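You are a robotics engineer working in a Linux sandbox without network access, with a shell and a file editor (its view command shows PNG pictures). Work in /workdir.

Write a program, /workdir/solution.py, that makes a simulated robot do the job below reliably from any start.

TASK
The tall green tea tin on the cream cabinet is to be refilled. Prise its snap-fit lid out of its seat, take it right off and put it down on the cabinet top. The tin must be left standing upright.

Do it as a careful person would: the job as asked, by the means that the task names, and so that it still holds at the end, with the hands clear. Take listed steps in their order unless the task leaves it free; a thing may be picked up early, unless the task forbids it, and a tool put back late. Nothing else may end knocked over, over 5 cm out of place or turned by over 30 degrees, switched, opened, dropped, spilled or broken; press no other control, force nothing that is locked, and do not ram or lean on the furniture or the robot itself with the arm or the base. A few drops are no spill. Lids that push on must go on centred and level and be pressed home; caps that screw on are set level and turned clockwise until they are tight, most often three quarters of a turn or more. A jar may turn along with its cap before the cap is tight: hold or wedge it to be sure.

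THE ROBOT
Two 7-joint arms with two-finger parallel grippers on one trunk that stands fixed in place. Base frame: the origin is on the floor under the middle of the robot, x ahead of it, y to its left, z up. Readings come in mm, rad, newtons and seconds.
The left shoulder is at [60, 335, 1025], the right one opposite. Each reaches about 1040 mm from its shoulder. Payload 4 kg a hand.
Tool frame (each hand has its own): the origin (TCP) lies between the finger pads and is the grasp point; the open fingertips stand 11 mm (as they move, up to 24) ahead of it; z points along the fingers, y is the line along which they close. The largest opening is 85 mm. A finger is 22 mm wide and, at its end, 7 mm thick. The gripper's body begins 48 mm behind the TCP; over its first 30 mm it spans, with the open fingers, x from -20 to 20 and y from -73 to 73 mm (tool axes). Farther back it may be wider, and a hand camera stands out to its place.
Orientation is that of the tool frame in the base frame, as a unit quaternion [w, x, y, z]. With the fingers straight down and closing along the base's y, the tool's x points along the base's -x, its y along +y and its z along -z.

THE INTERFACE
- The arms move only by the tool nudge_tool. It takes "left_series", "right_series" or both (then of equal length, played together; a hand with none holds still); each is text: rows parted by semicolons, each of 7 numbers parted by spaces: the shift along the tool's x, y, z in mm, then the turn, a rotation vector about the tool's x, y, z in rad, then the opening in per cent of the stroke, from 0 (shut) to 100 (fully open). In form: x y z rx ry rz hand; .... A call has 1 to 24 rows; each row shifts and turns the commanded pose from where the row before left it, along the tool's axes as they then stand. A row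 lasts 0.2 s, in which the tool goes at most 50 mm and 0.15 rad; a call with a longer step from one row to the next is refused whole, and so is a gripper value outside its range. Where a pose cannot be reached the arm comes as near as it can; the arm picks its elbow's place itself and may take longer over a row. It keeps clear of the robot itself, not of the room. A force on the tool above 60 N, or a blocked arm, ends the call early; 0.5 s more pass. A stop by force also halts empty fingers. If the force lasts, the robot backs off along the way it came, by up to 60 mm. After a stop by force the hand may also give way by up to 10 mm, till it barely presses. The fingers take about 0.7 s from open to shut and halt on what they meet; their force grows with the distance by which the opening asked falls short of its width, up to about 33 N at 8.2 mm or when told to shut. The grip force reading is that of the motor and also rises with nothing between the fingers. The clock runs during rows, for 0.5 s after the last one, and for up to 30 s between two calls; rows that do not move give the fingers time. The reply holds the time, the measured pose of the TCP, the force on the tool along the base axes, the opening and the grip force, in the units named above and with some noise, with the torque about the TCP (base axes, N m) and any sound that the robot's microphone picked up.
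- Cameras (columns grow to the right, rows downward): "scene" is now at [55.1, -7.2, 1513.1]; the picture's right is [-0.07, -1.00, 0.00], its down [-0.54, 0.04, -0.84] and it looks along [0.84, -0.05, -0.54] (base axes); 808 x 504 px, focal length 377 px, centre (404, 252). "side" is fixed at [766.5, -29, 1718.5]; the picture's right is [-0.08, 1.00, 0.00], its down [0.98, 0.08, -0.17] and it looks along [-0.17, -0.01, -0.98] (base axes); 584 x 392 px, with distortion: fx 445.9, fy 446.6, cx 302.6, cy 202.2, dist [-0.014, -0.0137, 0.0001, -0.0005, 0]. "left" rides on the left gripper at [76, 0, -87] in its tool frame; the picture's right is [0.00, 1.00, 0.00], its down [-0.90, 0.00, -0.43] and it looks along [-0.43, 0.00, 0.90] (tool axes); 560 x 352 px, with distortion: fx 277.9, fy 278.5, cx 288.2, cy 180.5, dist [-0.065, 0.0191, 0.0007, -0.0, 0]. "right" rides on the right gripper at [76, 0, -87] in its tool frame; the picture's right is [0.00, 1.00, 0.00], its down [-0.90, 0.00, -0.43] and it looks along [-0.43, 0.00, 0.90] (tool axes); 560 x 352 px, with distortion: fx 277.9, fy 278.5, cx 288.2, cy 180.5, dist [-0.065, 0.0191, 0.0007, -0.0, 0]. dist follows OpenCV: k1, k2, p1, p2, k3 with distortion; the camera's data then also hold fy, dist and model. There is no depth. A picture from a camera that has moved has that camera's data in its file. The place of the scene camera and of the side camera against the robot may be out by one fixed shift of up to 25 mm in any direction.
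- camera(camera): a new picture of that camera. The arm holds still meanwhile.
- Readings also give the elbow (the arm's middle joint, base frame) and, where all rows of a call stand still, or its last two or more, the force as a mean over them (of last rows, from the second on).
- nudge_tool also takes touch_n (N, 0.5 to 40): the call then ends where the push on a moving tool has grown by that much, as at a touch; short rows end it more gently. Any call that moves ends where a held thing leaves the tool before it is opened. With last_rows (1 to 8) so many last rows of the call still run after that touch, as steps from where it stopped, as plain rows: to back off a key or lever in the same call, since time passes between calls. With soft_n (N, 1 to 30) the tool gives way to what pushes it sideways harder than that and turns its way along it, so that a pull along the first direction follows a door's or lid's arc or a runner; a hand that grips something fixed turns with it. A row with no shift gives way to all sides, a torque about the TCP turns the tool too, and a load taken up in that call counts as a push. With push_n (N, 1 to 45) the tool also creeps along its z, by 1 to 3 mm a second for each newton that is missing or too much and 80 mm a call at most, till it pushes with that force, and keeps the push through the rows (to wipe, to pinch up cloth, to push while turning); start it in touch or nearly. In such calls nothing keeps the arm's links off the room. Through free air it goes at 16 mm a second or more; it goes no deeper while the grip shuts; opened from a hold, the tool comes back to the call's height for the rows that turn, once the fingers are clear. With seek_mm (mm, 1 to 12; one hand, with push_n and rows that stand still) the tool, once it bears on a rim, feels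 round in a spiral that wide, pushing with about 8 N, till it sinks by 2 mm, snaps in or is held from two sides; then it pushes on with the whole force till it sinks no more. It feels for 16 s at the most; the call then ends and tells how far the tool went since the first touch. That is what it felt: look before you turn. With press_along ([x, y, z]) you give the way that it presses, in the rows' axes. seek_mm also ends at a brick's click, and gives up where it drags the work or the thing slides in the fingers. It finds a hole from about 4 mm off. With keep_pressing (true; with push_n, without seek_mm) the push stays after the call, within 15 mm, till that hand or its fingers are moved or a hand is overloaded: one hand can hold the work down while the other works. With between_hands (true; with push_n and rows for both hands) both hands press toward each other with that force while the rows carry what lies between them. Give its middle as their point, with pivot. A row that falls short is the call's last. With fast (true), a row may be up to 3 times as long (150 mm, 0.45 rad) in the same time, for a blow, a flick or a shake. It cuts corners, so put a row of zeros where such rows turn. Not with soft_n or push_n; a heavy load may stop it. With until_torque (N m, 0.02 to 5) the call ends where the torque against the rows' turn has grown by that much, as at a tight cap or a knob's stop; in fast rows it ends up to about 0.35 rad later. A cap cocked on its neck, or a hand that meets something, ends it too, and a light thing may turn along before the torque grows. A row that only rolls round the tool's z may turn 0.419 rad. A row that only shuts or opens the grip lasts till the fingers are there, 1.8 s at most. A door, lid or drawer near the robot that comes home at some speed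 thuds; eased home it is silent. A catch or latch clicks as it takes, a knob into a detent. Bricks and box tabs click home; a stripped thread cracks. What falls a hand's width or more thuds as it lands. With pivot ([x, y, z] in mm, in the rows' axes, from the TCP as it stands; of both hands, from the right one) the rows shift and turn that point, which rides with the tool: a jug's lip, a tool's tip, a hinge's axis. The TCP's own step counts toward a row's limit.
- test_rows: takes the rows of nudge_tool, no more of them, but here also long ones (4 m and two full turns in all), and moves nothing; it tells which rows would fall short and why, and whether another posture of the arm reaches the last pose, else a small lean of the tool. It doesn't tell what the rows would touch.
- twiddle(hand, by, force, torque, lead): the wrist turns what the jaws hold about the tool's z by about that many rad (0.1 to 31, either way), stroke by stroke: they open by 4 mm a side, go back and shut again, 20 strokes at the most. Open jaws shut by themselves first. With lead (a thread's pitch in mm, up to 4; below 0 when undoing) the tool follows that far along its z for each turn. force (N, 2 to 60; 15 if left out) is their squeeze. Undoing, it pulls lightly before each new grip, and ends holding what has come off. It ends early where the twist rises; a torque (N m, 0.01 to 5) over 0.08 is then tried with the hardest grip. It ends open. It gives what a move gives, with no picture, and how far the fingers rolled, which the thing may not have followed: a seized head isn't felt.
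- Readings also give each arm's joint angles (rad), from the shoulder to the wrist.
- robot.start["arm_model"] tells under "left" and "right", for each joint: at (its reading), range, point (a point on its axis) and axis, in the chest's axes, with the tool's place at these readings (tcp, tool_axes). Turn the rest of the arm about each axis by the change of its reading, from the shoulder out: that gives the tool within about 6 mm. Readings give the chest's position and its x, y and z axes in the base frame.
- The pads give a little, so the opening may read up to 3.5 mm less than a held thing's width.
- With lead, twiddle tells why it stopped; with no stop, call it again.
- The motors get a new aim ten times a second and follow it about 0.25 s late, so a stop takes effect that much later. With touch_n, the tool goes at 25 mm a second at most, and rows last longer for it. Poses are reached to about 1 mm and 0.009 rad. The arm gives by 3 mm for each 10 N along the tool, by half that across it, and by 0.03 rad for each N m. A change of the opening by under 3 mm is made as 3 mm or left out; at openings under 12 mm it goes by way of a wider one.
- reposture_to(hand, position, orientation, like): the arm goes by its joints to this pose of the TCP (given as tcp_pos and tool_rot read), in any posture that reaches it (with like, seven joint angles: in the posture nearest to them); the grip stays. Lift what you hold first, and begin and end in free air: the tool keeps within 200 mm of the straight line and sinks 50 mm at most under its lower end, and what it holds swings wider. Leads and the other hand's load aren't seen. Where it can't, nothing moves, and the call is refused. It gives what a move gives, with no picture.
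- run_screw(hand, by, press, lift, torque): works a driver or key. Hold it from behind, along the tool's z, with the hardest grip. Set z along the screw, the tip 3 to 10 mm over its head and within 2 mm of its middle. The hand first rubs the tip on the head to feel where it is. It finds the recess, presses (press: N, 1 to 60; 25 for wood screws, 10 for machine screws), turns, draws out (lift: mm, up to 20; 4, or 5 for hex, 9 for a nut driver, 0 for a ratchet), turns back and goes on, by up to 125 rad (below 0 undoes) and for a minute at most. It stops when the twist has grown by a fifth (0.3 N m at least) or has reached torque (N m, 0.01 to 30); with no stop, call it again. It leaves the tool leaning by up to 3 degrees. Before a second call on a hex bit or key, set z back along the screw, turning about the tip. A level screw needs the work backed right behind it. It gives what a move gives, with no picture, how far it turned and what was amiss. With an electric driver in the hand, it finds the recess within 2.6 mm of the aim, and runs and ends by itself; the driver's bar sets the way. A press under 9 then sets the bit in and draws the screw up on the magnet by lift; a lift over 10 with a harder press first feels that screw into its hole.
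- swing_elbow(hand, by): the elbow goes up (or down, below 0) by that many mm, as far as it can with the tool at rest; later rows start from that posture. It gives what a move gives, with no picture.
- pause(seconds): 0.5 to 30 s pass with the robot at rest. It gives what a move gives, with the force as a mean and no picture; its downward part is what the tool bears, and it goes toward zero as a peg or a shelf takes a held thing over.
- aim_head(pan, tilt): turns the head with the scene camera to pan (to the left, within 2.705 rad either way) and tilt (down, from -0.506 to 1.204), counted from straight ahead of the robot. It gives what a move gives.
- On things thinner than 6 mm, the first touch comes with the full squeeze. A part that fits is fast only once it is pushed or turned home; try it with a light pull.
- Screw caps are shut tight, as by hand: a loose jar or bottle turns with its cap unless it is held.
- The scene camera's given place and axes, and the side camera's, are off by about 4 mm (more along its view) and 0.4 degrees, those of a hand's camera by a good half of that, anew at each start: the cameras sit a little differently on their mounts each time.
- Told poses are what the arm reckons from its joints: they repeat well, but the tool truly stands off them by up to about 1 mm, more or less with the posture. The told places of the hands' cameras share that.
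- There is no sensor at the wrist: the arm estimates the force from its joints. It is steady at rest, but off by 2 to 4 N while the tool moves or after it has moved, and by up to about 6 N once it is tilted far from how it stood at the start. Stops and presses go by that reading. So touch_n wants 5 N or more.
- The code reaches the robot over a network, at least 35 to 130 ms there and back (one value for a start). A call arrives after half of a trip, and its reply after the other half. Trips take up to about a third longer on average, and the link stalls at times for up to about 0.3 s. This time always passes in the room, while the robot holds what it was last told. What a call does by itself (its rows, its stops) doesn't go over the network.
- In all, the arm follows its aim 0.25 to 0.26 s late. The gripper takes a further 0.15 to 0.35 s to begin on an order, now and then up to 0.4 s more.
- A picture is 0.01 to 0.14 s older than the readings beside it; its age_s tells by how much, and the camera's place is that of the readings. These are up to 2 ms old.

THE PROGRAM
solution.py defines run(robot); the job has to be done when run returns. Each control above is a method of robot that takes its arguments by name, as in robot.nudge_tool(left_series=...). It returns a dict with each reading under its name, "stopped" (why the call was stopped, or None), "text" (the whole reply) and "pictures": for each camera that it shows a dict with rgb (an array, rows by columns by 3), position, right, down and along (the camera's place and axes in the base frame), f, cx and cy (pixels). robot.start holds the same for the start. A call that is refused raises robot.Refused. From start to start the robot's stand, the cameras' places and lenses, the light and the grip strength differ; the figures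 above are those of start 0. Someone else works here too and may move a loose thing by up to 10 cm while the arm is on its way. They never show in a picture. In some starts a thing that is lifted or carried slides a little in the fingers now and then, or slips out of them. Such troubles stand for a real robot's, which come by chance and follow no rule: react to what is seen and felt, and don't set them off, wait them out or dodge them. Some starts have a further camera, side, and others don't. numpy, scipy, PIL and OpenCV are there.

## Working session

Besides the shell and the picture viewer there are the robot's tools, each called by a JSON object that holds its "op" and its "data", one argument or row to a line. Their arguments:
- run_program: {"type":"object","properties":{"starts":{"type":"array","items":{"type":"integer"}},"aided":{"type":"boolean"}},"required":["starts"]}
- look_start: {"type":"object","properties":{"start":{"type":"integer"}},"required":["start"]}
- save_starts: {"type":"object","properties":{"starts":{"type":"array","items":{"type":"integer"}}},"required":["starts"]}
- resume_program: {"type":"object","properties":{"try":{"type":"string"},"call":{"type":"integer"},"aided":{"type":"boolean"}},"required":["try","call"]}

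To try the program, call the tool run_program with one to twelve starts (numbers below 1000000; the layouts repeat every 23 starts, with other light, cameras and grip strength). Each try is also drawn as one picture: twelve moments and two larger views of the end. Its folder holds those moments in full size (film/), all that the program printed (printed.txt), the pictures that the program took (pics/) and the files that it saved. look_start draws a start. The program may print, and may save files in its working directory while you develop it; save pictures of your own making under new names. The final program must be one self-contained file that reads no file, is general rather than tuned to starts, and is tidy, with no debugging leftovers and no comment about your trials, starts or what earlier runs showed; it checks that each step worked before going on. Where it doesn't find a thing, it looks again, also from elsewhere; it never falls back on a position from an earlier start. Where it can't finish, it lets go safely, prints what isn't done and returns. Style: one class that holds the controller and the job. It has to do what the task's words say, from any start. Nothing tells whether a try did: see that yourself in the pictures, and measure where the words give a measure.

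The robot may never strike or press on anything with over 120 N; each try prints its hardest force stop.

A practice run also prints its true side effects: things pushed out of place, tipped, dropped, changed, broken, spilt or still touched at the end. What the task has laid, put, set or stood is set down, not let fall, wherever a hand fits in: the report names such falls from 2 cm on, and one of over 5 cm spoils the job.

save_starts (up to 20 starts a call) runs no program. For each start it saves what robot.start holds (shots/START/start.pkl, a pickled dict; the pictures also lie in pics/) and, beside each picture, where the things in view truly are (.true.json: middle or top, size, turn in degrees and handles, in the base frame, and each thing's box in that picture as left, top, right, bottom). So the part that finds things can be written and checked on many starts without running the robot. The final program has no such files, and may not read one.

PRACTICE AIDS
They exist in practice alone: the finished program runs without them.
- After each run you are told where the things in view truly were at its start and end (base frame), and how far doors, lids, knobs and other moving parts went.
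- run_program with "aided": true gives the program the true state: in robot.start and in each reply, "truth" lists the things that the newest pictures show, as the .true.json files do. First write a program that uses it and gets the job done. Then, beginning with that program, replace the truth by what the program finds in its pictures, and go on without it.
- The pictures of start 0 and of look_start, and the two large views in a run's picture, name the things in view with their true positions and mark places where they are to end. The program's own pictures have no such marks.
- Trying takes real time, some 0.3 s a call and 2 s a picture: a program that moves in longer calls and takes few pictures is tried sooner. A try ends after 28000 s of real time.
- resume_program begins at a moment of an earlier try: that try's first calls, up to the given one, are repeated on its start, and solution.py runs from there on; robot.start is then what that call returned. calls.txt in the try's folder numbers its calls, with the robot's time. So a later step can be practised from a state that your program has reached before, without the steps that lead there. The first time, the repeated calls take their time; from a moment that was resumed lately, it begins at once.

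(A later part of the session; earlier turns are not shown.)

View /workdir/pics/m.png

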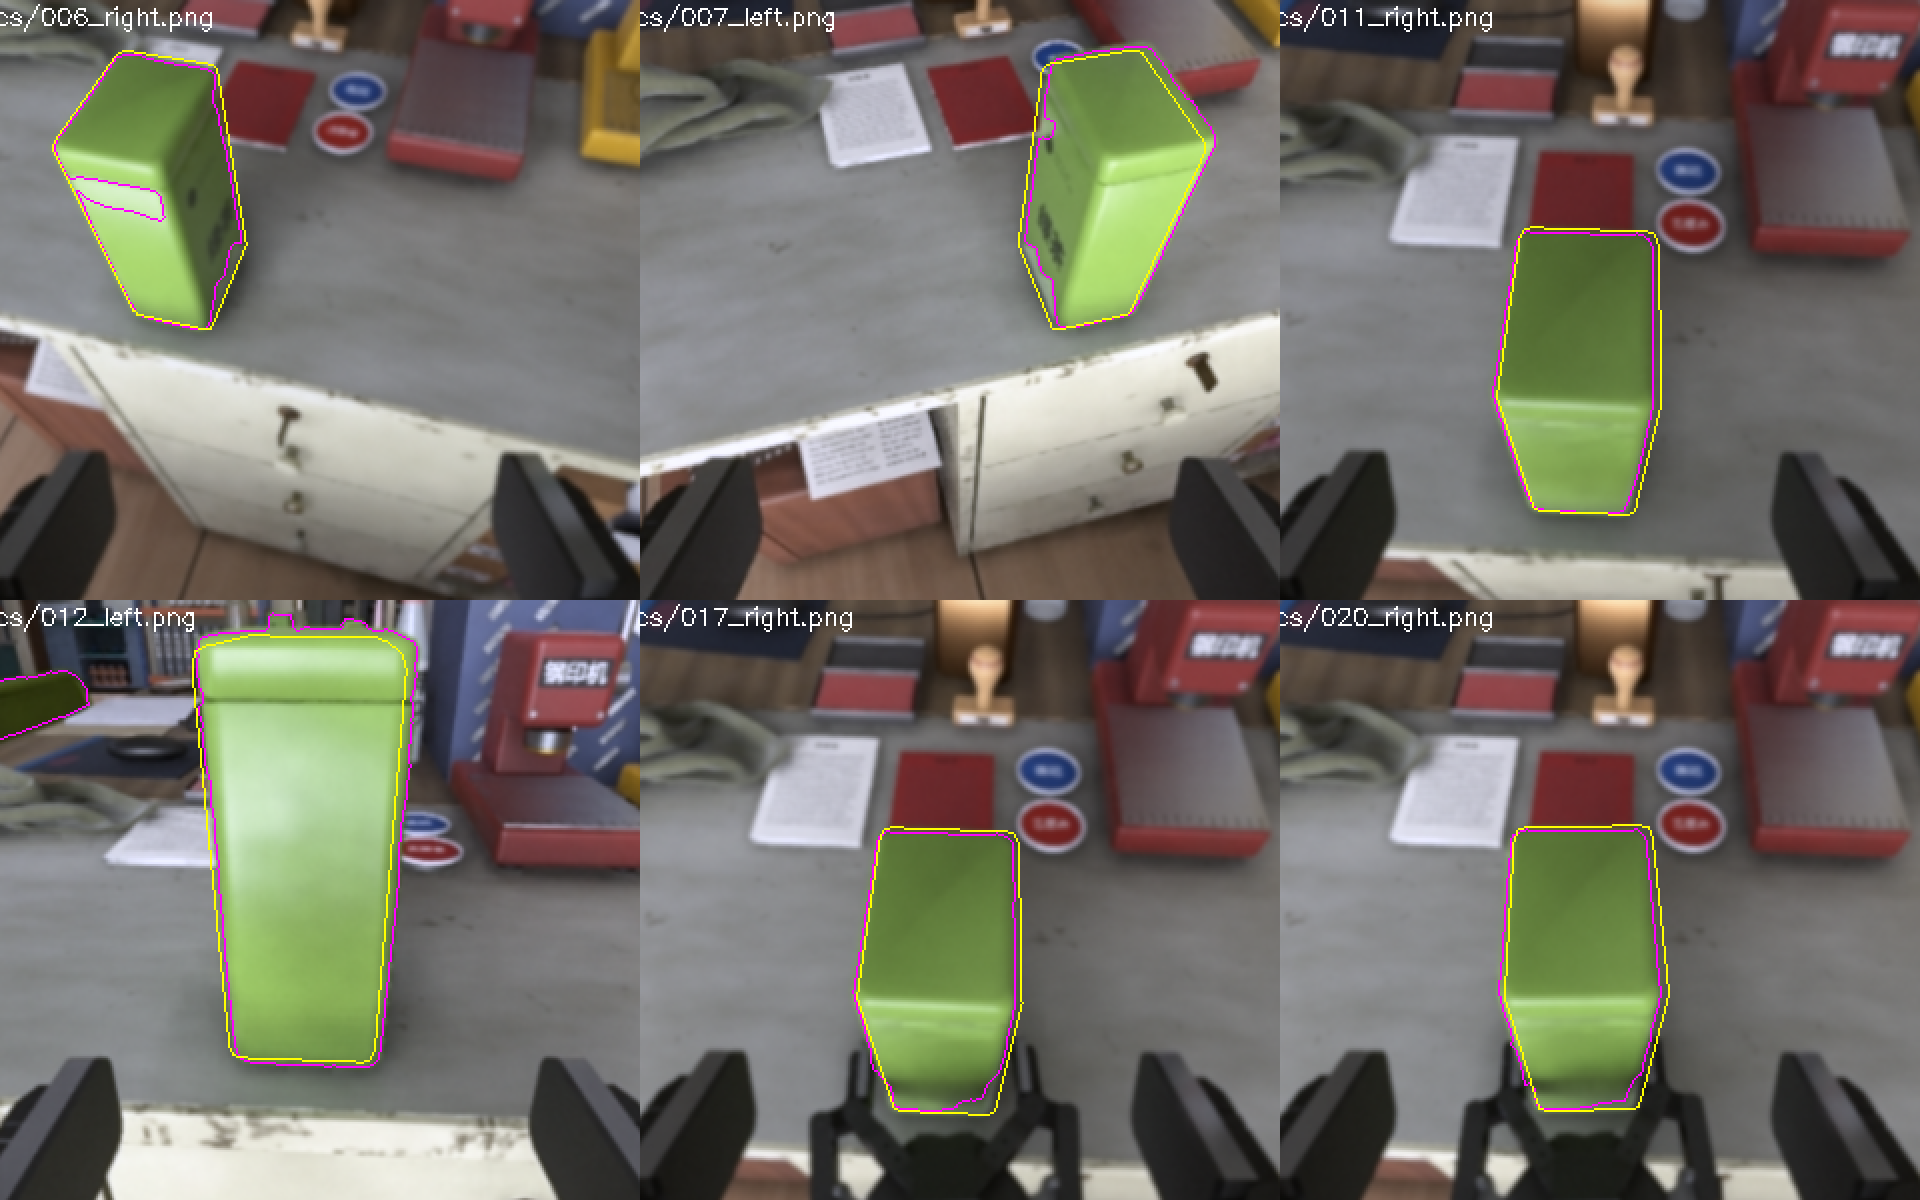

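```bash
cd /workdir && cat main.py
```

```text
"""Open the green tea tin and put its lid down on the cabinet top.

One hand holds the tin low down; the other takes the lid by its sides and levers one long edge up
till it pops. Tin and lid are found by fitting a rounded box to the green outlines in the pictures.

Lengths are in mm and angles in rad, in the base frame. A box's pose is [x, y, z of its underside,
yaw of its long side]; a hand's pose is (position, rotation matrix).
"""
from itertools import product

import cv2
import numpy as np
from scipy.optimize import least_squares
from scipy.spatial.transform import Rotation

UP = np.array([0.0, 0.0, 1.0])
SIDES = {"right": -1, "left": 1}

# The tin's shape.
LENGTH, WIDTH, EDGE_RADIUS = 100.0, 70.0, 6.0
BODY_HEIGHT, LID_HEIGHT = 155.0, 18.0
TIN_HEIGHT = BODY_HEIGHT + LID_HEIGHT

# The robot. Openings are in per cent; a tip's lead is how far it stands ahead of the TCP.
OPEN, FEELING, SHUT = 100, 55, 0
TIP_LEAD_FEELING, TIP_LEAD_GRIPPING, FINGER_WIDTH = 22.0, 16.6, 22.0
SHOULDER = np.array([60.0, 335.0, 1025.0])
WRIST_TO_TCP, WRIST_REACH = 310.0, 722.0
CAMERA_UP_POSTURE = [-0.2, 0.75, -1.1, 1.75, 1.8, 1.0, -1.7]

# The job. A lid grip is (pitch of the hand, distance of the TCP short of the lid's middle).
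HOLD_PITCH, HOLD_HEIGHT, HOLD_DEPTH = 0.12, 55.0, 22.0
LID_GRIPS = ((0.61, 10.0), (0.52, 18.0), (0.44, 26.0))
LIFT = 30.0
TOUCH_FORCE = 6.0
GOOD_MATCH = 0.5
ATTEMPTS = 6


class TinOpener:
    """The controller and the job."""

    def __init__(self, robot):
        self.robot = robot
        self.readings = dict(robot.start)
        self.aim = {hand: self.pose(hand) for hand in SIDES}
        self.opening = {hand: OPEN for hand in SIDES}
        self.opener, self.holder = SIDES
        self.grip = LID_GRIPS[0]
        self.tin = None
        self.spot = None
        self.holder_is_low = False
        self.lid_was_set_down = False

    # ---------------------------------------------------------------- geometry

    @staticmethod
    def heading(yaw):
        return np.array([np.cos(yaw), np.sin(yaw), 0.0])

    @classmethod
    def tool_axes(cls, yaw, pitch):
        """Fingers along yaw and pitched down, closing level, with the camera on top."""
        z = cls.heading(yaw) * np.cos(pitch) - UP * np.sin(pitch)
        y = cls.heading(yaw - np.pi / 2)
        return np.column_stack([np.cross(y, z), y, z])

    @staticmethod
    def from_box(box, points):
        return Rotation.from_rotvec(UP * box[3]).apply(points) + box[:3]

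    @staticmethod
    def to_box(box, points):
        return Rotation.from_rotvec(-UP * box[3]).apply(points - box[:3])

    @staticmethod
    def shifted(pose, up=0.0, back=0.0):
        position, axes = pose
        return position + up * UP - back * axes[:, 2], axes

    @staticmethod
    def tip_depth(pitch, lead):
        """How far the fingertips' lowest corner lies under the TCP."""
        return lead * np.sin(pitch) + FINGER_WIDTH / 2 * np.cos(pitch)

    @staticmethod
    def stretch(hand, pose):
        """Distance from shoulder to wrist at this pose."""
        wrist = pose[0] - WRIST_TO_TCP * pose[1][:, 2]
        return np.linalg.norm(wrist - SHOULDER * [1, SIDES[hand], 1])

    def lookout_pose(self, hand):
        """Above, before and beside the tin, with the cabinet top in view."""
        offset = [-230, 170 * SIDES[hand], TIN_HEIGHT + 110]
        return self.tin[:3] + offset, self.tool_axes(-0.25 * SIDES[hand], 0.61)

    def hold_pose(self):
        position = self.from_box(self.tin, [HOLD_DEPTH - LENGTH / 2, 0, HOLD_HEIGHT])
        return position, self.tool_axes(self.tin[3], HOLD_PITCH)

    def lid_pose(self, lid, grip):
        """As low on the lid as the pads can be without reaching under it."""
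        pitch, short = grip
        height = self.tip_depth(pitch, TIP_LEAD_GRIPPING) + 0.8
        return self.from_box(lid, [-short, 0, height]), self.tool_axes(lid[3], pitch)

    def seat(self):
        """The lid's pose when it is on the tin."""
        return self.tin + [0, 0, BODY_HEIGHT, 0]

    # ---------------------------------------------------------------- motion

    def pose(self, hand):
        axes = Rotation.from_quat(np.roll(self.readings[hand + "_tool_rot"], -1)).as_matrix()
        return np.array(self.readings[hand + "_tcp_pos"], float), axes

    def move(self, goals, step=30.0, **options):
        """Move hands in straight lines to their goal poses; False if the move was stopped."""
        paths = {}
        for hand, (position, axes) in goals.items():
            start, start_axes = self.aim[hand]
            paths[hand] = start_axes.T @ (position - start), Rotation.from_matrix(start_axes.T @ axes).as_rotvec()
        count = 1 + int(max(max(np.linalg.norm(shift) / step, np.linalg.norm(turn) / 0.1)
                            for shift, turn in paths.values()))
        for batch in np.array_split(np.arange(count), -(-count // 24)):
            series = {}
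            for hand, (shift, turn) in paths.items():
                shifts = Rotation.from_rotvec(np.outer(-batch / count, turn)).apply(shift / count)
                rows = ([*row, *turn / count, self.opening[hand]] for row in shifts)
                series[hand + "_series"] = "; ".join(" ".join(f"{v:.5f}" for v in row) for row in rows)
            self.readings = self.robot.nudge_tool(**series, **options)
            if self.readings["stopped"]:
                self.aim = {hand: self.pose(hand) for hand in SIDES}
                return False
        self.aim.update(goals)
        return True

    def go(self, hand, goal, step=30.0, tolerance=4.0):
        """Move through free air and make sure that the hand got there."""
        for _ in range(3):
            self.move({hand: goal}, step)
            position, axes = self.pose(hand)
            error = max(np.linalg.norm(position - goal[0]), 80 * Rotation.from_matrix(axes.T @ goal[1]).magnitude())
            if error < tolerance:
                return
            if any(word in (self.readings["stopped"] or "") for word in ("force", "blocked")):
                raise RuntimeError(f"the {hand} hand met something on its way")
            self.aim[hand] = position, axes
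        if error > tolerance + 2:
            raise RuntimeError(f"the {hand} hand cannot reach its place")

    def set_jaws(self, hand, opening):
        """Open or shut the jaws and return the width that they come to."""
        self.opening[hand] = opening
        if not self.move({hand: self.aim[hand]}):
            self.move({hand: self.aim[hand]})
        return self.readings[hand + "_opening"]

    def touch_down(self, hand, lowest):
        """Lower the hand till it has met something twice at one height; return that height of the TCP."""
        position, axes = self.aim[hand]
        goal = np.array([position[0], position[1], lowest]), axes
        previous = np.inf
        for _ in range(ATTEMPTS):
            if self.move({hand: goal}, 2.0, touch_n=TOUCH_FORCE):
                break
            height = self.pose(hand)[0][2]
            if abs(height - previous) < 1.5:
                return min(height, previous)
            previous = height
        return None

    def withdraw(self, hand):
        """Open the hand and take it clear of the tin to its lookout."""
        self.set_jaws(hand, OPEN)
        lookout = self.lookout_pose(hand)
        if hand == self.holder and self.holder_is_low:
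            self.go(hand, self.shifted(self.aim[hand], back=90), 15.0)
            self.holder_is_low = False
        else:
            self.go(hand, self.shifted(self.aim[hand], up=max(0.0, lookout[0][2] - 50 - self.aim[hand][0][2])))
        self.go(hand, lookout)

    # ---------------------------------------------------------------- vision

    def look(self, camera):
        """Take a picture, undo its distortion and colour cast, and mark what is green."""
        picture = self.robot.camera(camera=camera)["pictures"][camera]
        lens = np.array([[picture["f"], 0, picture["cx"]],
                         [0, picture.get("fy", picture["f"]), picture["cy"]], [0, 0, 1]], float)
        rgb = np.asarray(picture["rgb"], np.float32)
        if picture.get("dist") is not None:
            rgb = cv2.undistort(rgb, lens, np.asarray(picture["dist"], float))
        rgb = cv2.GaussianBlur(rgb, (0, 0), 0.7)
        brightest = rgb.max(axis=2)
        greys = rgb[(rgb.min(axis=2) > 0.7 * brightest) & (brightest > 50) & (brightest < 245)]
        if len(greys) > 1000:
            rgb /= np.median(greys / greys[:, 1:2], axis=0)
        r, g, b = np.moveaxis(rgb, 2, 0)
        green = ((g - b > 0.25 * g + 3) & (g - r > 0.05 * g + 1) & (r > 0.8 * b)).astype(np.uint8)
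        outlines = cv2.findContours(green, cv2.RETR_EXTERNAL, cv2.CHAIN_APPROX_NONE)[0]
        green[:] = 0
        cv2.drawContours(green, [line for line in outlines if cv2.contourArea(line) > 80], -1, 1, cv2.FILLED)
        axes = np.array([picture["right"], picture["down"], picture["along"]], float)
        return {"rgb": rgb, "green": green > 0, "dark": (brightest < 40) & (green == 0),
                "position": np.array(picture["position"], float), "matrix": lens @ axes, "f": picture["f"]}

    @staticmethod
    def project(view, points):
        image = (points - view["position"]) @ view["matrix"].T
        return image[..., :2] / np.maximum(image[..., 2:], 10.0)

    @staticmethod
    def mm_per_pixel(view, box, height):
        return max(view["matrix"][2] @ (box[:3] + UP * height / 2 - view["position"]), 50.0) / view["f"]

    @staticmethod
    def distance_to(mask):
        return cv2.distanceTransform((~mask).astype(np.uint8), cv2.DIST_L2, 3)

    @staticmethod
    def rim_of(mask):
        return mask & (cv2.erode(mask.astype(np.uint8), cv2.getStructuringElement(cv2.MORPH_CROSS, (3, 3))) == 0)

    @staticmethod
    def rounded_box(height):
        """Points on the rounded corners of a box with the tin's plan."""
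        signs = np.array(list(product((-1, 1), repeat=3)))
        fan = np.array(list(product((0, 1), repeat=3))[1:], float)
        fan /= np.linalg.norm(fan, axis=1, keepdims=True)
        corner = np.array([LENGTH, WIDTH, height]) / 2 + EDGE_RADIUS * (fan - 1)
        return (signs[:, None] * corner).reshape(-1, 3) + UP * height / 2

    def outline(self, view, points):
        pixels = self.project(view, points)
        return pixels[cv2.convexHull(pixels.astype(np.float32), returnPoints=False)[:, 0]]

    def silhouette(self, view, box, height):
        outline = self.outline(view, self.from_box(box, self.rounded_box(height)))
        mask = np.zeros(view["green"].shape, np.uint8)
        return cv2.fillConvexPoly(mask, np.round(outline * 8).astype(np.int32), 1, shift=3) > 0

    def telling_pixels(self, view, height):
        """The part of a picture that tells about a box: not its border, and for the lid not the tin's body."""
        mask = np.zeros_like(view["green"])
        mask[3:-3, 3:-3] = True
        if height == LID_HEIGHT:
            gap = self.distance_to(self.silhouette(view, self.tin, BODY_HEIGHT))
            mask &= gap * self.mm_per_pixel(view, self.tin, BODY_HEIGHT) > 3
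        return mask

    def fit_box(self, views, guess, height, free_level=False):
        """Fit a box to the green outlines near the guess; return its pose and how well it matches."""
        box, shape = np.array(guess, float), self.rounded_box(height)
        free = [0, 1, 2, 3] if free_level else [0, 1, 3]
        rims = [np.argwhere(self.rim_of(view["green"]) & self.telling_pixels(view, height)
                            & (self.distance_to(view["dark"]) > 2.5))[:, ::-1] for view in views]
        scales = [self.mm_per_pixel(view, box, height) for view in views]

        def gaps(values, point_sets):
            box[free] = values
            corners, result = self.from_box(box, shape), []
            for view, points, scale in zip(views, point_sets, scales):
                outline = self.outline(view, corners)
                normals = (np.roll(outline, -1, axis=0) - outline)[:, ::-1] * [1, -1]
                normals /= np.linalg.norm(normals, axis=1, keepdims=True) + 1e-9
                result.append(scale * (points @ normals.T - (outline * normals).sum(axis=1)).max(axis=1))
            return result

        for band in (40.0, 15.0, 6.0):
            near = [rim[np.abs(gap) < band] for rim, gap in zip(rims, gaps(box[free], rims))]
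            if sum(map(len, near)) < 20:
                return box, 0.0
            box[free] = least_squares(lambda values: np.concatenate(gaps(values, near)), box[free], loss="cauchy",
                                      f_scale=band / 5, x_scale=np.array([1, 1, 1, 0.02])[free], max_nfev=25).x
        box[3] = (box[3] + np.pi / 2) % np.pi - np.pi / 2
        return box, self.match(views, box, height)

    def match(self, views, box, height):
        """From 0 to 1: how much of the box is green, times how much of its outline lies on a green edge."""
        area = filled = rim = on_edge = 0
        for view in views:
            shape = self.silhouette(view, box, height)
            telling = self.telling_pixels(view, height) & ~view["dark"]
            gaps = self.distance_to(self.rim_of(view["green"]))[self.rim_of(shape) & telling]
            area += np.sum(shape & telling)
            filled += np.sum(shape & telling & view["green"])
            rim += len(gaps)
            on_edge += np.sum(gaps < max(2.0, 4.0 / self.mm_per_pixel(view, box, height)))
        return filled / max(area, 300) * on_edge / max(rim, 60)

    def find_box(self, views, height, level=None):
        """Search the green patches for a box within reach, standing on the given level if that is known."""
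        fits = []
        for view in views:
            patches = (view["green"] & self.telling_pixels(view, height)).astype(np.uint8)
            _, _, stats, centres = cv2.connectedComponentsWithStats(patches)
            for area, centre in zip(stats[1:, cv2.CC_STAT_AREA], centres[1:]):
                ray = np.linalg.solve(view["matrix"], [*centre, 1])
                if area < 200 or ray[2] > -0.1:
                    continue
                if level is None:
                    face = WIDTH * (LENGTH * -ray[2] + height * np.hypot(*ray[:2]))
                    depth = view["f"] * np.sqrt(face / area)
                else:
                    depth = (level + height / 2 - view["position"][2]) / ray[2]
                foot = view["position"] + depth * ray - UP * height / 2
                if np.hypot(*foot[:2]) < 1300:
                    fits += [self.fit_box(views, [*foot, yaw], height, level is None) for yaw in (0.0, 1.0, -1.0)]
        return self.best_fit([fit for fit in fits if 400 < np.hypot(*fit[0][:2]) < 1200])

    @staticmethod
    def best_fit(fits):
        box, match = max(fits, key=lambda fit: fit[1], default=(None, 0.0))
        return box if match > GOOD_MATCH else None

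    def sight_tin(self, cameras, height=TIN_HEIGHT, free_level=False):
        """Bring the tin's pose up to date from new pictures; False if they don't show it standing."""
        views = [self.look(camera) for camera in cameras]
        box, match = self.fit_box(views, self.tin, height, free_level)
        if match < 0.8:
            box = self.find_box(views, height, None if free_level else self.tin[2])
        if box is not None:
            self.tin = box
        return box is not None

    def lid_on_tin(self, views):
        """The lid's pose if it lies on the tin, be it askew."""
        guesses = product((0.0, -20.0, 20.0), (0.0, -0.4, 0.4))
        return self.best_fit([self.fit_box(views, self.seat() + [0, y, 0, yaw], LID_HEIGHT) for y, yaw in guesses])

    def choose_spot(self, hand):
        """Pick a bare part of the cabinet top for the lid, on this hand's side of the tin."""
        view, cell = self.look(hand), 5.0
        along, across = np.meshgrid(np.arange(-250, 251, cell), np.arange(-400, 401, cell), indexing="ij")
        grid = self.from_box(self.tin, np.column_stack([along.ravel(), across.ravel(), 0 * along.ravel()]))
        pixels = self.project(view, grid).reshape(*along.shape, 2).astype(np.float32)
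        top = np.log(cv2.remap(cv2.GaussianBlur(view["rgb"], (0, 0), 1.5), pixels, None, cv2.INTER_LINEAR) + 5)
        beside_tin = (np.abs(along) < 50) & (np.abs(across) > 70) & (np.abs(across) < 250)
        top -= np.median(top[beside_tin], axis=0)
        shade = top.mean(axis=2)
        oddness = np.ptp(top, axis=2) / 0.3 + np.abs(shade) / 2.0 + np.hypot(*np.gradient(shade)) / 0.25
        clutter = np.clip(oddness, 0, 1) ** 2
        under_hand, around = cv2.blur(clutter, (25, 27)), cv2.blur(clutter, (35, 45))
        aside = across * SIDES[hand]
        cost = under_hand + 0.5 * around + 0.0004 * (aside - 170) + 0.0002 * np.abs(along)
        cost[(aside < 170) | (aside > 280) | (np.abs(along) > 120) | (under_hand > 0.4)] = np.inf
        for index in np.argsort(cost, axis=None)[:np.isfinite(cost).sum()]:
            spot = np.append(grid[index], self.tin[3])
            if self.stretch(hand, self.lid_pose(spot, self.grip)) < WRIST_REACH - 10:
                self.spot = spot
                return
        raise RuntimeError("no bare place for the lid is in view")

    # ---------------------------------------------------------------- the job

    def find_tin(self):
        """Find the tin with the head, then measure it with both hand cameras."""
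        for gaze in (None, (0.0, 0.65), (0.6, 0.65), (-0.6, 0.65)):
            if gaze is not None:
                self.readings = self.robot.aim_head(pan=gaze[0], tilt=gaze[1])
                self.move({hand: (position + [0, 50 * SIDES[hand], 0], axes)
                           for hand, (position, axes) in self.aim.items()})
            self.tin = self.find_box([self.look("scene")], TIN_HEIGHT)
            if self.tin is not None:
                break
        else:
            raise RuntimeError("the tin is not in view")
        for hand in SIDES:
            position, axes = self.lookout_pose(hand)
            self.readings = self.robot.reposture_to(
                hand=hand, position=position.tolist(), like=CAMERA_UP_POSTURE,
                orientation=np.roll(Rotation.from_matrix(axes).as_quat(), 1).tolist())
            self.aim[hand] = self.pose(hand)
        self.survey_tin()

    def survey_tin(self):
        """Measure the tin from the lookouts; if it is not seen there, ask the head where to look."""
        for attempt in range(3):
            if self.sight_tin(SIDES, free_level=True):
                return
            self.sight_tin(["scene"], free_level=True)
            self.move({hand: self.shifted(self.lookout_pose(hand), up=30 * (attempt + 1)) for hand in SIDES})
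        raise RuntimeError("the tin is no longer in view")

    def share_out_hands(self):
        """The opening hand, the holding hand and the lid grip that suit the tin's place."""
        def cost(plan):
            (opener, holder), grip = plan
            stretch = max(self.stretch(opener, self.shifted(self.lid_pose(self.seat(), grip), up=LIFT)),
                          self.stretch(holder, self.hold_pose()) - 10)
            return max(stretch, 680) + 15 * LID_GRIPS.index(grip) + 10 * (opener != self.opener)

        hands, grip = min(product((("right", "left"), ("left", "right")), LID_GRIPS), key=cost)
        return *hands, grip

    def approach_tin(self):
        """Bring the holding hand round the tin in stages, looking after each; False if the tin got away."""
        self.go(self.opener, self.shifted(self.lid_pose(self.seat(), self.grip), up=15, back=130))
        self.go(self.holder, self.shifted(self.hold_pose(), up=20, back=140))
        self.holder_is_low = True
        for back, leeway, cameras in ((55, 25, SIDES), (0, 8, SIDES), (None, 8, [self.opener])):
            before = self.tin
            if not self.sight_tin(cameras, free_level=back == 55):
                return False
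            if np.linalg.norm((self.tin - before) * [1, 1, 1, 50]) > leeway:
                return False
            if back is not None:
                self.go(self.holder, self.shifted(self.hold_pose(), back=back), 12.0)
        return True

    def hold_tin(self):
        for _ in range(ATTEMPTS):
            self.opener, self.holder, self.grip = self.share_out_hands()
            if self.approach_tin() and abs(self.set_jaws(self.holder, SHUT) - WIDTH) < 5:
                self.sight_tin([self.opener])
                # The jaws have centred the tin, so they tell its middle plane better than a camera.
                self.tin[:3] = self.from_box(self.tin, self.to_box(self.tin, self.pose(self.holder)[0]) * [0, 1, 0])
                return
            print("The tin is not where it was; looking again.")
            self.withdraw(self.opener)
            self.withdraw(self.holder)
            self.survey_tin()
        raise RuntimeError("the tin could not be held")

    def feel_level(self):
        """Touch the lid's top with the fingertips to learn the heights exactly."""
        self.opening[self.opener] = FEELING
        above = self.shifted(self.lid_pose(self.seat(), self.grip), up=LID_HEIGHT + 16)
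        self.go(self.opener, above)
        touch = self.touch_down(self.opener, above[0][2] - 35)
        if touch is None:
            raise RuntimeError("the lid was not felt where it was seen")
        level = touch - self.tip_depth(self.grip[0], TIP_LEAD_FEELING) - TIN_HEIGHT
        self.tin[2] = self.spot[2] = level
        self.go(self.opener, above)
        self.set_jaws(self.opener, OPEN)

    def grip_lid(self, hand, pose):
        """Come down round the lid and shut the jaws; True if they have it by its width."""
        self.go(hand, self.shifted(pose, up=LIFT))
        if not self.move({hand: self.shifted(pose, up=3)}, 5.0, touch_n=TOUCH_FORCE + 2):
            return False
        if self.pose(hand)[0][2] > pose[0][2] + 6:
            return False
        self.aim[hand] = self.pose(hand)[0], self.aim[hand][1]
        self.move({hand: pose}, 2.0)
        return abs(self.set_jaws(hand, SHUT) - WIDTH) < 6

    def prise(self, way):
        """Press the tin down and lever one long edge of the lid up; lift it and return True once it is free."""
        start = dict(self.aim)

        def spread():
            return self.pose(self.opener)[0][2] - self.pose(self.holder)[0][2]

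        def levered(hand, up, roll):
            turn = Rotation.from_rotvec(self.heading(self.tin[3]) * roll * way).as_matrix()
            return start[hand][0] + up * UP, turn @ start[hand][1]

        seated, free = spread(), False
        for stage in range(8):
            moved = self.move({self.opener: levered(self.opener, 3 + stage, 0.018 * stage),
                               self.holder: levered(self.holder, -8 - stage, -0.012 * stage)}, 10.0)
            free = "pop" in str(self.readings.get("heard")) or spread() > seated + 4.5
            if free or not moved:
                break
        self.move({self.opener: self.shifted(start[self.opener], up=LIFT if free else 0),
                   self.holder: self.shifted(start[self.holder], up=-3)}, 8.0)
        if free and spread() < seated + LIFT / 2:
            self.move(start, 8.0)
            return False
        return free

    def carry(self, hand, goal):
        """Carry the lid to a pose; False if it has left the fingers."""
        for _ in range(3):
            if self.readings[hand + "_opening"] < 8:
                return False
            moved = self.move({hand: goal}, 25.0)
            if not moved or self.readings[hand + "_opening"] < WIDTH - 4:
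                self.readings = self.robot.pause(seconds=1.0)
            if np.linalg.norm(self.pose(hand)[0] - goal[0]) < 8:
                return self.readings[hand + "_opening"] >= 8
        raise RuntimeError("the lid cannot be carried to its place")

    def put_lid_down(self, hand, grip):
        """Carry the lifted lid over to its spot and lower it till the top bears it."""
        down = self.lid_pose(self.spot, grip)
        over = self.shifted(down, up=self.aim[hand][0][2] - down[0][2])
        if self.carry(hand, over) and self.carry(hand, self.shifted(down, up=25)):
            if self.touch_down(hand, down[0][2] - 18) is None:
                raise RuntimeError("the cabinet top was not felt under the lid")
            self.lid_was_set_down = True
        else:
            print("The lid slipped out of the fingers.")

    def inspect_lid(self, hand, lid, grip):
        """Measure a loose lid from close by and return the pose for gripping it."""
        near = self.shifted(self.lid_pose(lid, grip), up=40, back=70)
        self.go(hand, self.shifted(near, up=max(0.0, self.tin[2] + TIN_HEIGHT + 60 - near[0][2])))
        self.go(hand, near)
        seen, match = self.fit_box([self.look(hand)], lid, LID_HEIGHT)
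        return seen if match > GOOD_MATCH else lid

    def take_lid_off(self):
        """Prise the lid off and put it down, starting over for as long as it is on the tin."""
        lid = self.seat()
        for attempt in range(ATTEMPTS):
            if self.grip_lid(self.opener, self.lid_pose(lid, self.grip)) and self.prise((-1) ** attempt):
                self.put_lid_down(self.opener, self.grip)
            self.withdraw(self.opener)
            lid = self.lid_on_tin([self.look(self.opener)])
            if lid is None:
                return
            print("The lid is on the tin; taking it again.")
            lid = self.inspect_lid(self.opener, lid, self.grip)
        raise RuntimeError("the lid does not come off")

    def find_loose_lid(self):
        """The pose of the lid lying flat on the cabinet top, with the open tin seen standing upright."""
        for up, back in ((0, 0), (70, 30), (130, -110)):
            self.move({hand: self.shifted(self.lookout_pose(hand), up, back) for hand in SIDES})
            if self.sight_tin(SIDES, BODY_HEIGHT):
                lid = self.find_box([self.look(hand) for hand in SIDES], LID_HEIGHT, self.tin[2])
                if lid is not None:
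                    return lid
        raise RuntimeError("the pictures do not show the tin upright with the lid flat on the cabinet top")

    def plan_pick(self, lid, hands):
        """A hand, a grip and a pose that take the lid off the cabinet top while keeping clear of the tin."""
        plan_view = [[along, side * half, 0] for side in (-1, 0, 1)
                     for along, half in ((15, 52), (-10, 62), *product(range(-25, -400, -25), [75]))]
        for skew, grip, hand in product((0.0, 0.15, -0.15), LID_GRIPS, hands):
            yaw = lid[3] + skew
            pose = self.lid_pose(lid, grip)[0], self.tool_axes(yaw, grip[0])
            points = self.to_box(self.tin, self.from_box(np.append(pose[0], yaw), plan_view))
            clearance = (np.abs(points[:, :2]) - [LENGTH / 2, WIDTH / 2]).max(axis=1).min()
            if clearance > 8 and self.stretch(hand, pose) < WRIST_REACH:
                return hand, grip, pose
        return None

    def tidy_lid(self):
        """Check where the lid lies; if it fell there, take it up and set it down properly."""
        lid = self.find_loose_lid()
        for _ in range(ATTEMPTS):
            if self.lid_was_set_down:
                break
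            plan = self.plan_pick(lid, [self.opener])
            if plan is not None:
                plan = self.plan_pick(self.inspect_lid(plan[0], lid, plan[1]), [self.opener])
            if plan is None:
                print("No hand fits round the lid, so it stays where it fell.")
                self.withdraw(self.opener)
                break
            hand, grip, pose = plan
            if self.grip_lid(hand, pose) and self.carry(hand, self.shifted(pose, up=25)):
                self.put_lid_down(hand, grip)
            self.withdraw(hand)
            lid = self.find_loose_lid()
        return lid

    def let_go(self):
        """Lower the lid if it is in the hand, then open both hands and take them clear."""
        for hand in (self.opener, self.holder):
            try:
                if hand == self.opener and self.opening[hand] == SHUT and self.readings[hand + "_opening"] >= 8:
                    self.touch_down(hand, self.tin[2])
                self.withdraw(hand)
            except (RuntimeError, self.robot.Refused) as problem:
                print(f"The {hand} hand could not be taken clear: {problem}.")

    def run(self):
        steps = [("find the tin", self.find_tin),
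                 ("hold the tin", self.hold_tin),
                 ("choose a place for the lid", lambda: self.choose_spot(self.opener)),
                 ("feel for the lid", self.feel_level),
                 ("prise the lid off and put it down", self.take_lid_off),
                 ("let go of the tin", lambda: self.withdraw(self.holder)),
                 ("make sure of lid and tin", self.tidy_lid)]
        for index, (_, step) in enumerate(steps):
            try:
                step()
            except (RuntimeError, self.robot.Refused) as problem:
                if index > 0:
                    self.let_go()
                print(f"Stopped: {problem}. Not done: {', '.join(name for name, _ in steps[index:])}.")
                return
        print("Done: the tin stands open and its lid lies on the cabinet top.")


def run(robot):
    TinOpener(robot).run()
```

```bash
cd /workdir && cat devtail.py && cat off.py && ls runs shots
```

```text
# ===== development wrapper =====
import traceback,json
LOG=[]; PICS=[]
def _f(a,n=1): return '['+','.join(f'{v:.{n}f}' for v in a)+']'
class Spy:
    def __init__(s,robot): s.r=robot; s.start=robot.start; s.Refused=robot.Refused; s.n=0; s.truth=''
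    def __getattr__(s,name):
        def call(**k):
            s.n+=1
            r=getattr(s.r,name)(**k)
            s.truth=' '.join(f"{t['name'][-3:]}{_f(t['centre'],0)}y{t['yaw']:.0f}t{t['tilt']}" for t in r.get('truth',[]) if 'green tea tin' in t['name'] and t['centre'][0]<1500)
            if name=='camera': LOG.append(f"{s.n} cam {k['camera']}"); PICS.append((k['camera'],[t for t in r.get('truth',[]) if 'green tea tin' in t['name']])); return r
            hs=[h for h in('left','right') if h+'_series' in k or k.get('hand')==h] or ['left','right']
            LOG.append(f"{s.n} {name[:5]} {r['time_s']} "+' '.join(f"{h[0].upper()}{_f(r[h+'_tcp_pos'])} F{_f(r[h+'_ft_force'],0)} M{r[h+'_moment'][0]} o{r[h+'_opening']}/{r[h+'_finger_force']:.0f}"+(f" q{_f(r[h+'_joint angles'])}" if len(hs)==1 else '') for h in hs)+f" {s.truth} {r.get('heard','')} {(r['stopped'] or '')[11:75]}")
            return r
        return call
class Dev(TinOpener):
    def sight_tin(s,cameras,height=TIN_HEIGHT,**k):
        s.fits=[]
        ok=super().sight_tin(cameras,height,**k)
        LOG.append(f"   SIGHT {ok} {_f(s.tin[:3])} y{np.degrees(s.tin[3]):.1f} m{max(s.fits):.2f} n{len(s.fits)} | {s.robot.truth}"); return ok
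    fits=[]
    def fit_box(s,v,g,h,*a,**k):
        b,m=super().fit_box(v,g,h,*a,**k); s.fits.append(m); return b,m
def _wrap(name):
    def f(s,*a,**k):
        s.fits=[]
        r=getattr(TinOpener,name)(s,*a,**k)
        t=f'{_f(r[:3])} y{np.degrees(r[3]):.1f}' if isinstance(r,np.ndarray) else str(r)[:60].replace('\n',' ')
        LOG.append(f"   {name.upper()} {t} m{max(s.fits,default=0):.2f} spot {None if s.spot is None else _f(s.spot)} | {s.robot.truth}"); return r
    setattr(Dev,name,f)
for _n in 'lid_on_tin inspect_lid find_loose_lid choose_spot feel_level prise share_out_hands plan_pick'.split():
    if hasattr(TinOpener,_n): _wrap(_n)
def prelude(spy): pass
def run(robot):
    try:
        spy=Spy(robot); prelude(spy); Dev(spy).run()
    except Exception: LOG.append(traceback.format_exc()); print(LOG[-1][-600:])
    open('log.txt','w').write('\n'.join(LOG)+'\n')
    json.dump(PICS,open('pictruth.json','w'))
import pickle,json,numpy as np,cv2,glob,time,sys
import main
np.set_printoptions(precision=2,suppress=True,linewidth=200)
class Fake:
    Refused=ValueError
    def __init__(s): s.start=pickle.load(open('shots/0/start.pkl','rb'))
    def camera(s,camera):
        p=json.load(open(camera.replace('.png','.json'))); p['rgb']=cv2.imread(camera)[...,::-1]
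        return {'pictures':{camera:p}}
T=main.TinOpener(Fake())
def truth(i):
    return np.array([t for t in json.load(open(f'shots/{i}/pics/000_scene.true.json'))['things'] if t['name']=='green tea tin'][0]['centre'][:2]+[755,0])
if __name__=='__main__':
    for d in sorted(glob.glob('shots/*'),key=lambda s:int(s[6:])):
        i=int(d[6:]); t=time.time(); v=T.look(f'shots/{i}/pics/000_scene.png')
        allf=[]; T.best_fit=lambda f:(allf.extend(f),main.TinOpener.best_fit(f))[1]
        b=T.find_box([v],173.)
        other=max([m for bb,m in allf if np.linalg.norm(bb-truth(i))>100],default=0)
        print(i,None if b is None else (b-truth(i),round(T.match([v],b,173.),2)),'other',round(other,2),round(time.time()-t,2),{json.load(open(f)).get('model') for f in glob.glob(d+'/pics/*[et].json') if 'true' not in f})
def pics(run):
    fs=[f for f in sorted(glob.glob(f'runs/{run}/pics/*.png')) if '/000_' not in f]
    tr=json.load(open(f'runs/{run}/pictruth.json')); assert len(fs)==len(tr),(len(fs),len(tr))
    out=[]
    for f,(c,t) in zip(fs,tr):
        d={x['name'][-3:]:np.array(x['centre'][:2]+[x['foot_top_z'][0],np.radians(x['yaw'])]) for x in t}
        out.append((f,c,d))
    return out
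def draw(v,boxes,label=''):
    im=np.clip(v['rgb'][...,::-1],0,255).astype(np.uint8).copy()
    im[T.rim_of(v['green'])]=(255,0,255)
    for (b,h),col in zip(boxes,[(0,255,255),(255,255,0),(0,0,255)]):
        im[T.rim_of(T.silhouette(v,b,h))]=col
    cv2.putText(im,label,(3,12),0,.4,(255,255,255)); return im
def sheet(ims,cols=3,name='pics/m.png'):
    while len(ims)%cols: ims.append(ims[0]*0)
    cv2.imwrite(name,np.vstack([np.hstack(ims[i:i+cols]) for i in range(0,len(ims),cols)]))
runs:
003_start0
004_start0
004_start1
004_start2
005_start0
005_start3
005_start4
005_start5
005_start6
005_start7
006_start7
007_start7
008_start0
008_start3
008_start6
009_start3
009_start8
010_start10
010_start11
010_start12
010_start13
010_start8
010_start9

shots:
0
1
10
11
12
13
14
15
16
17
18
19
2
20
21
22
3
4
5
6
7
8
9
```

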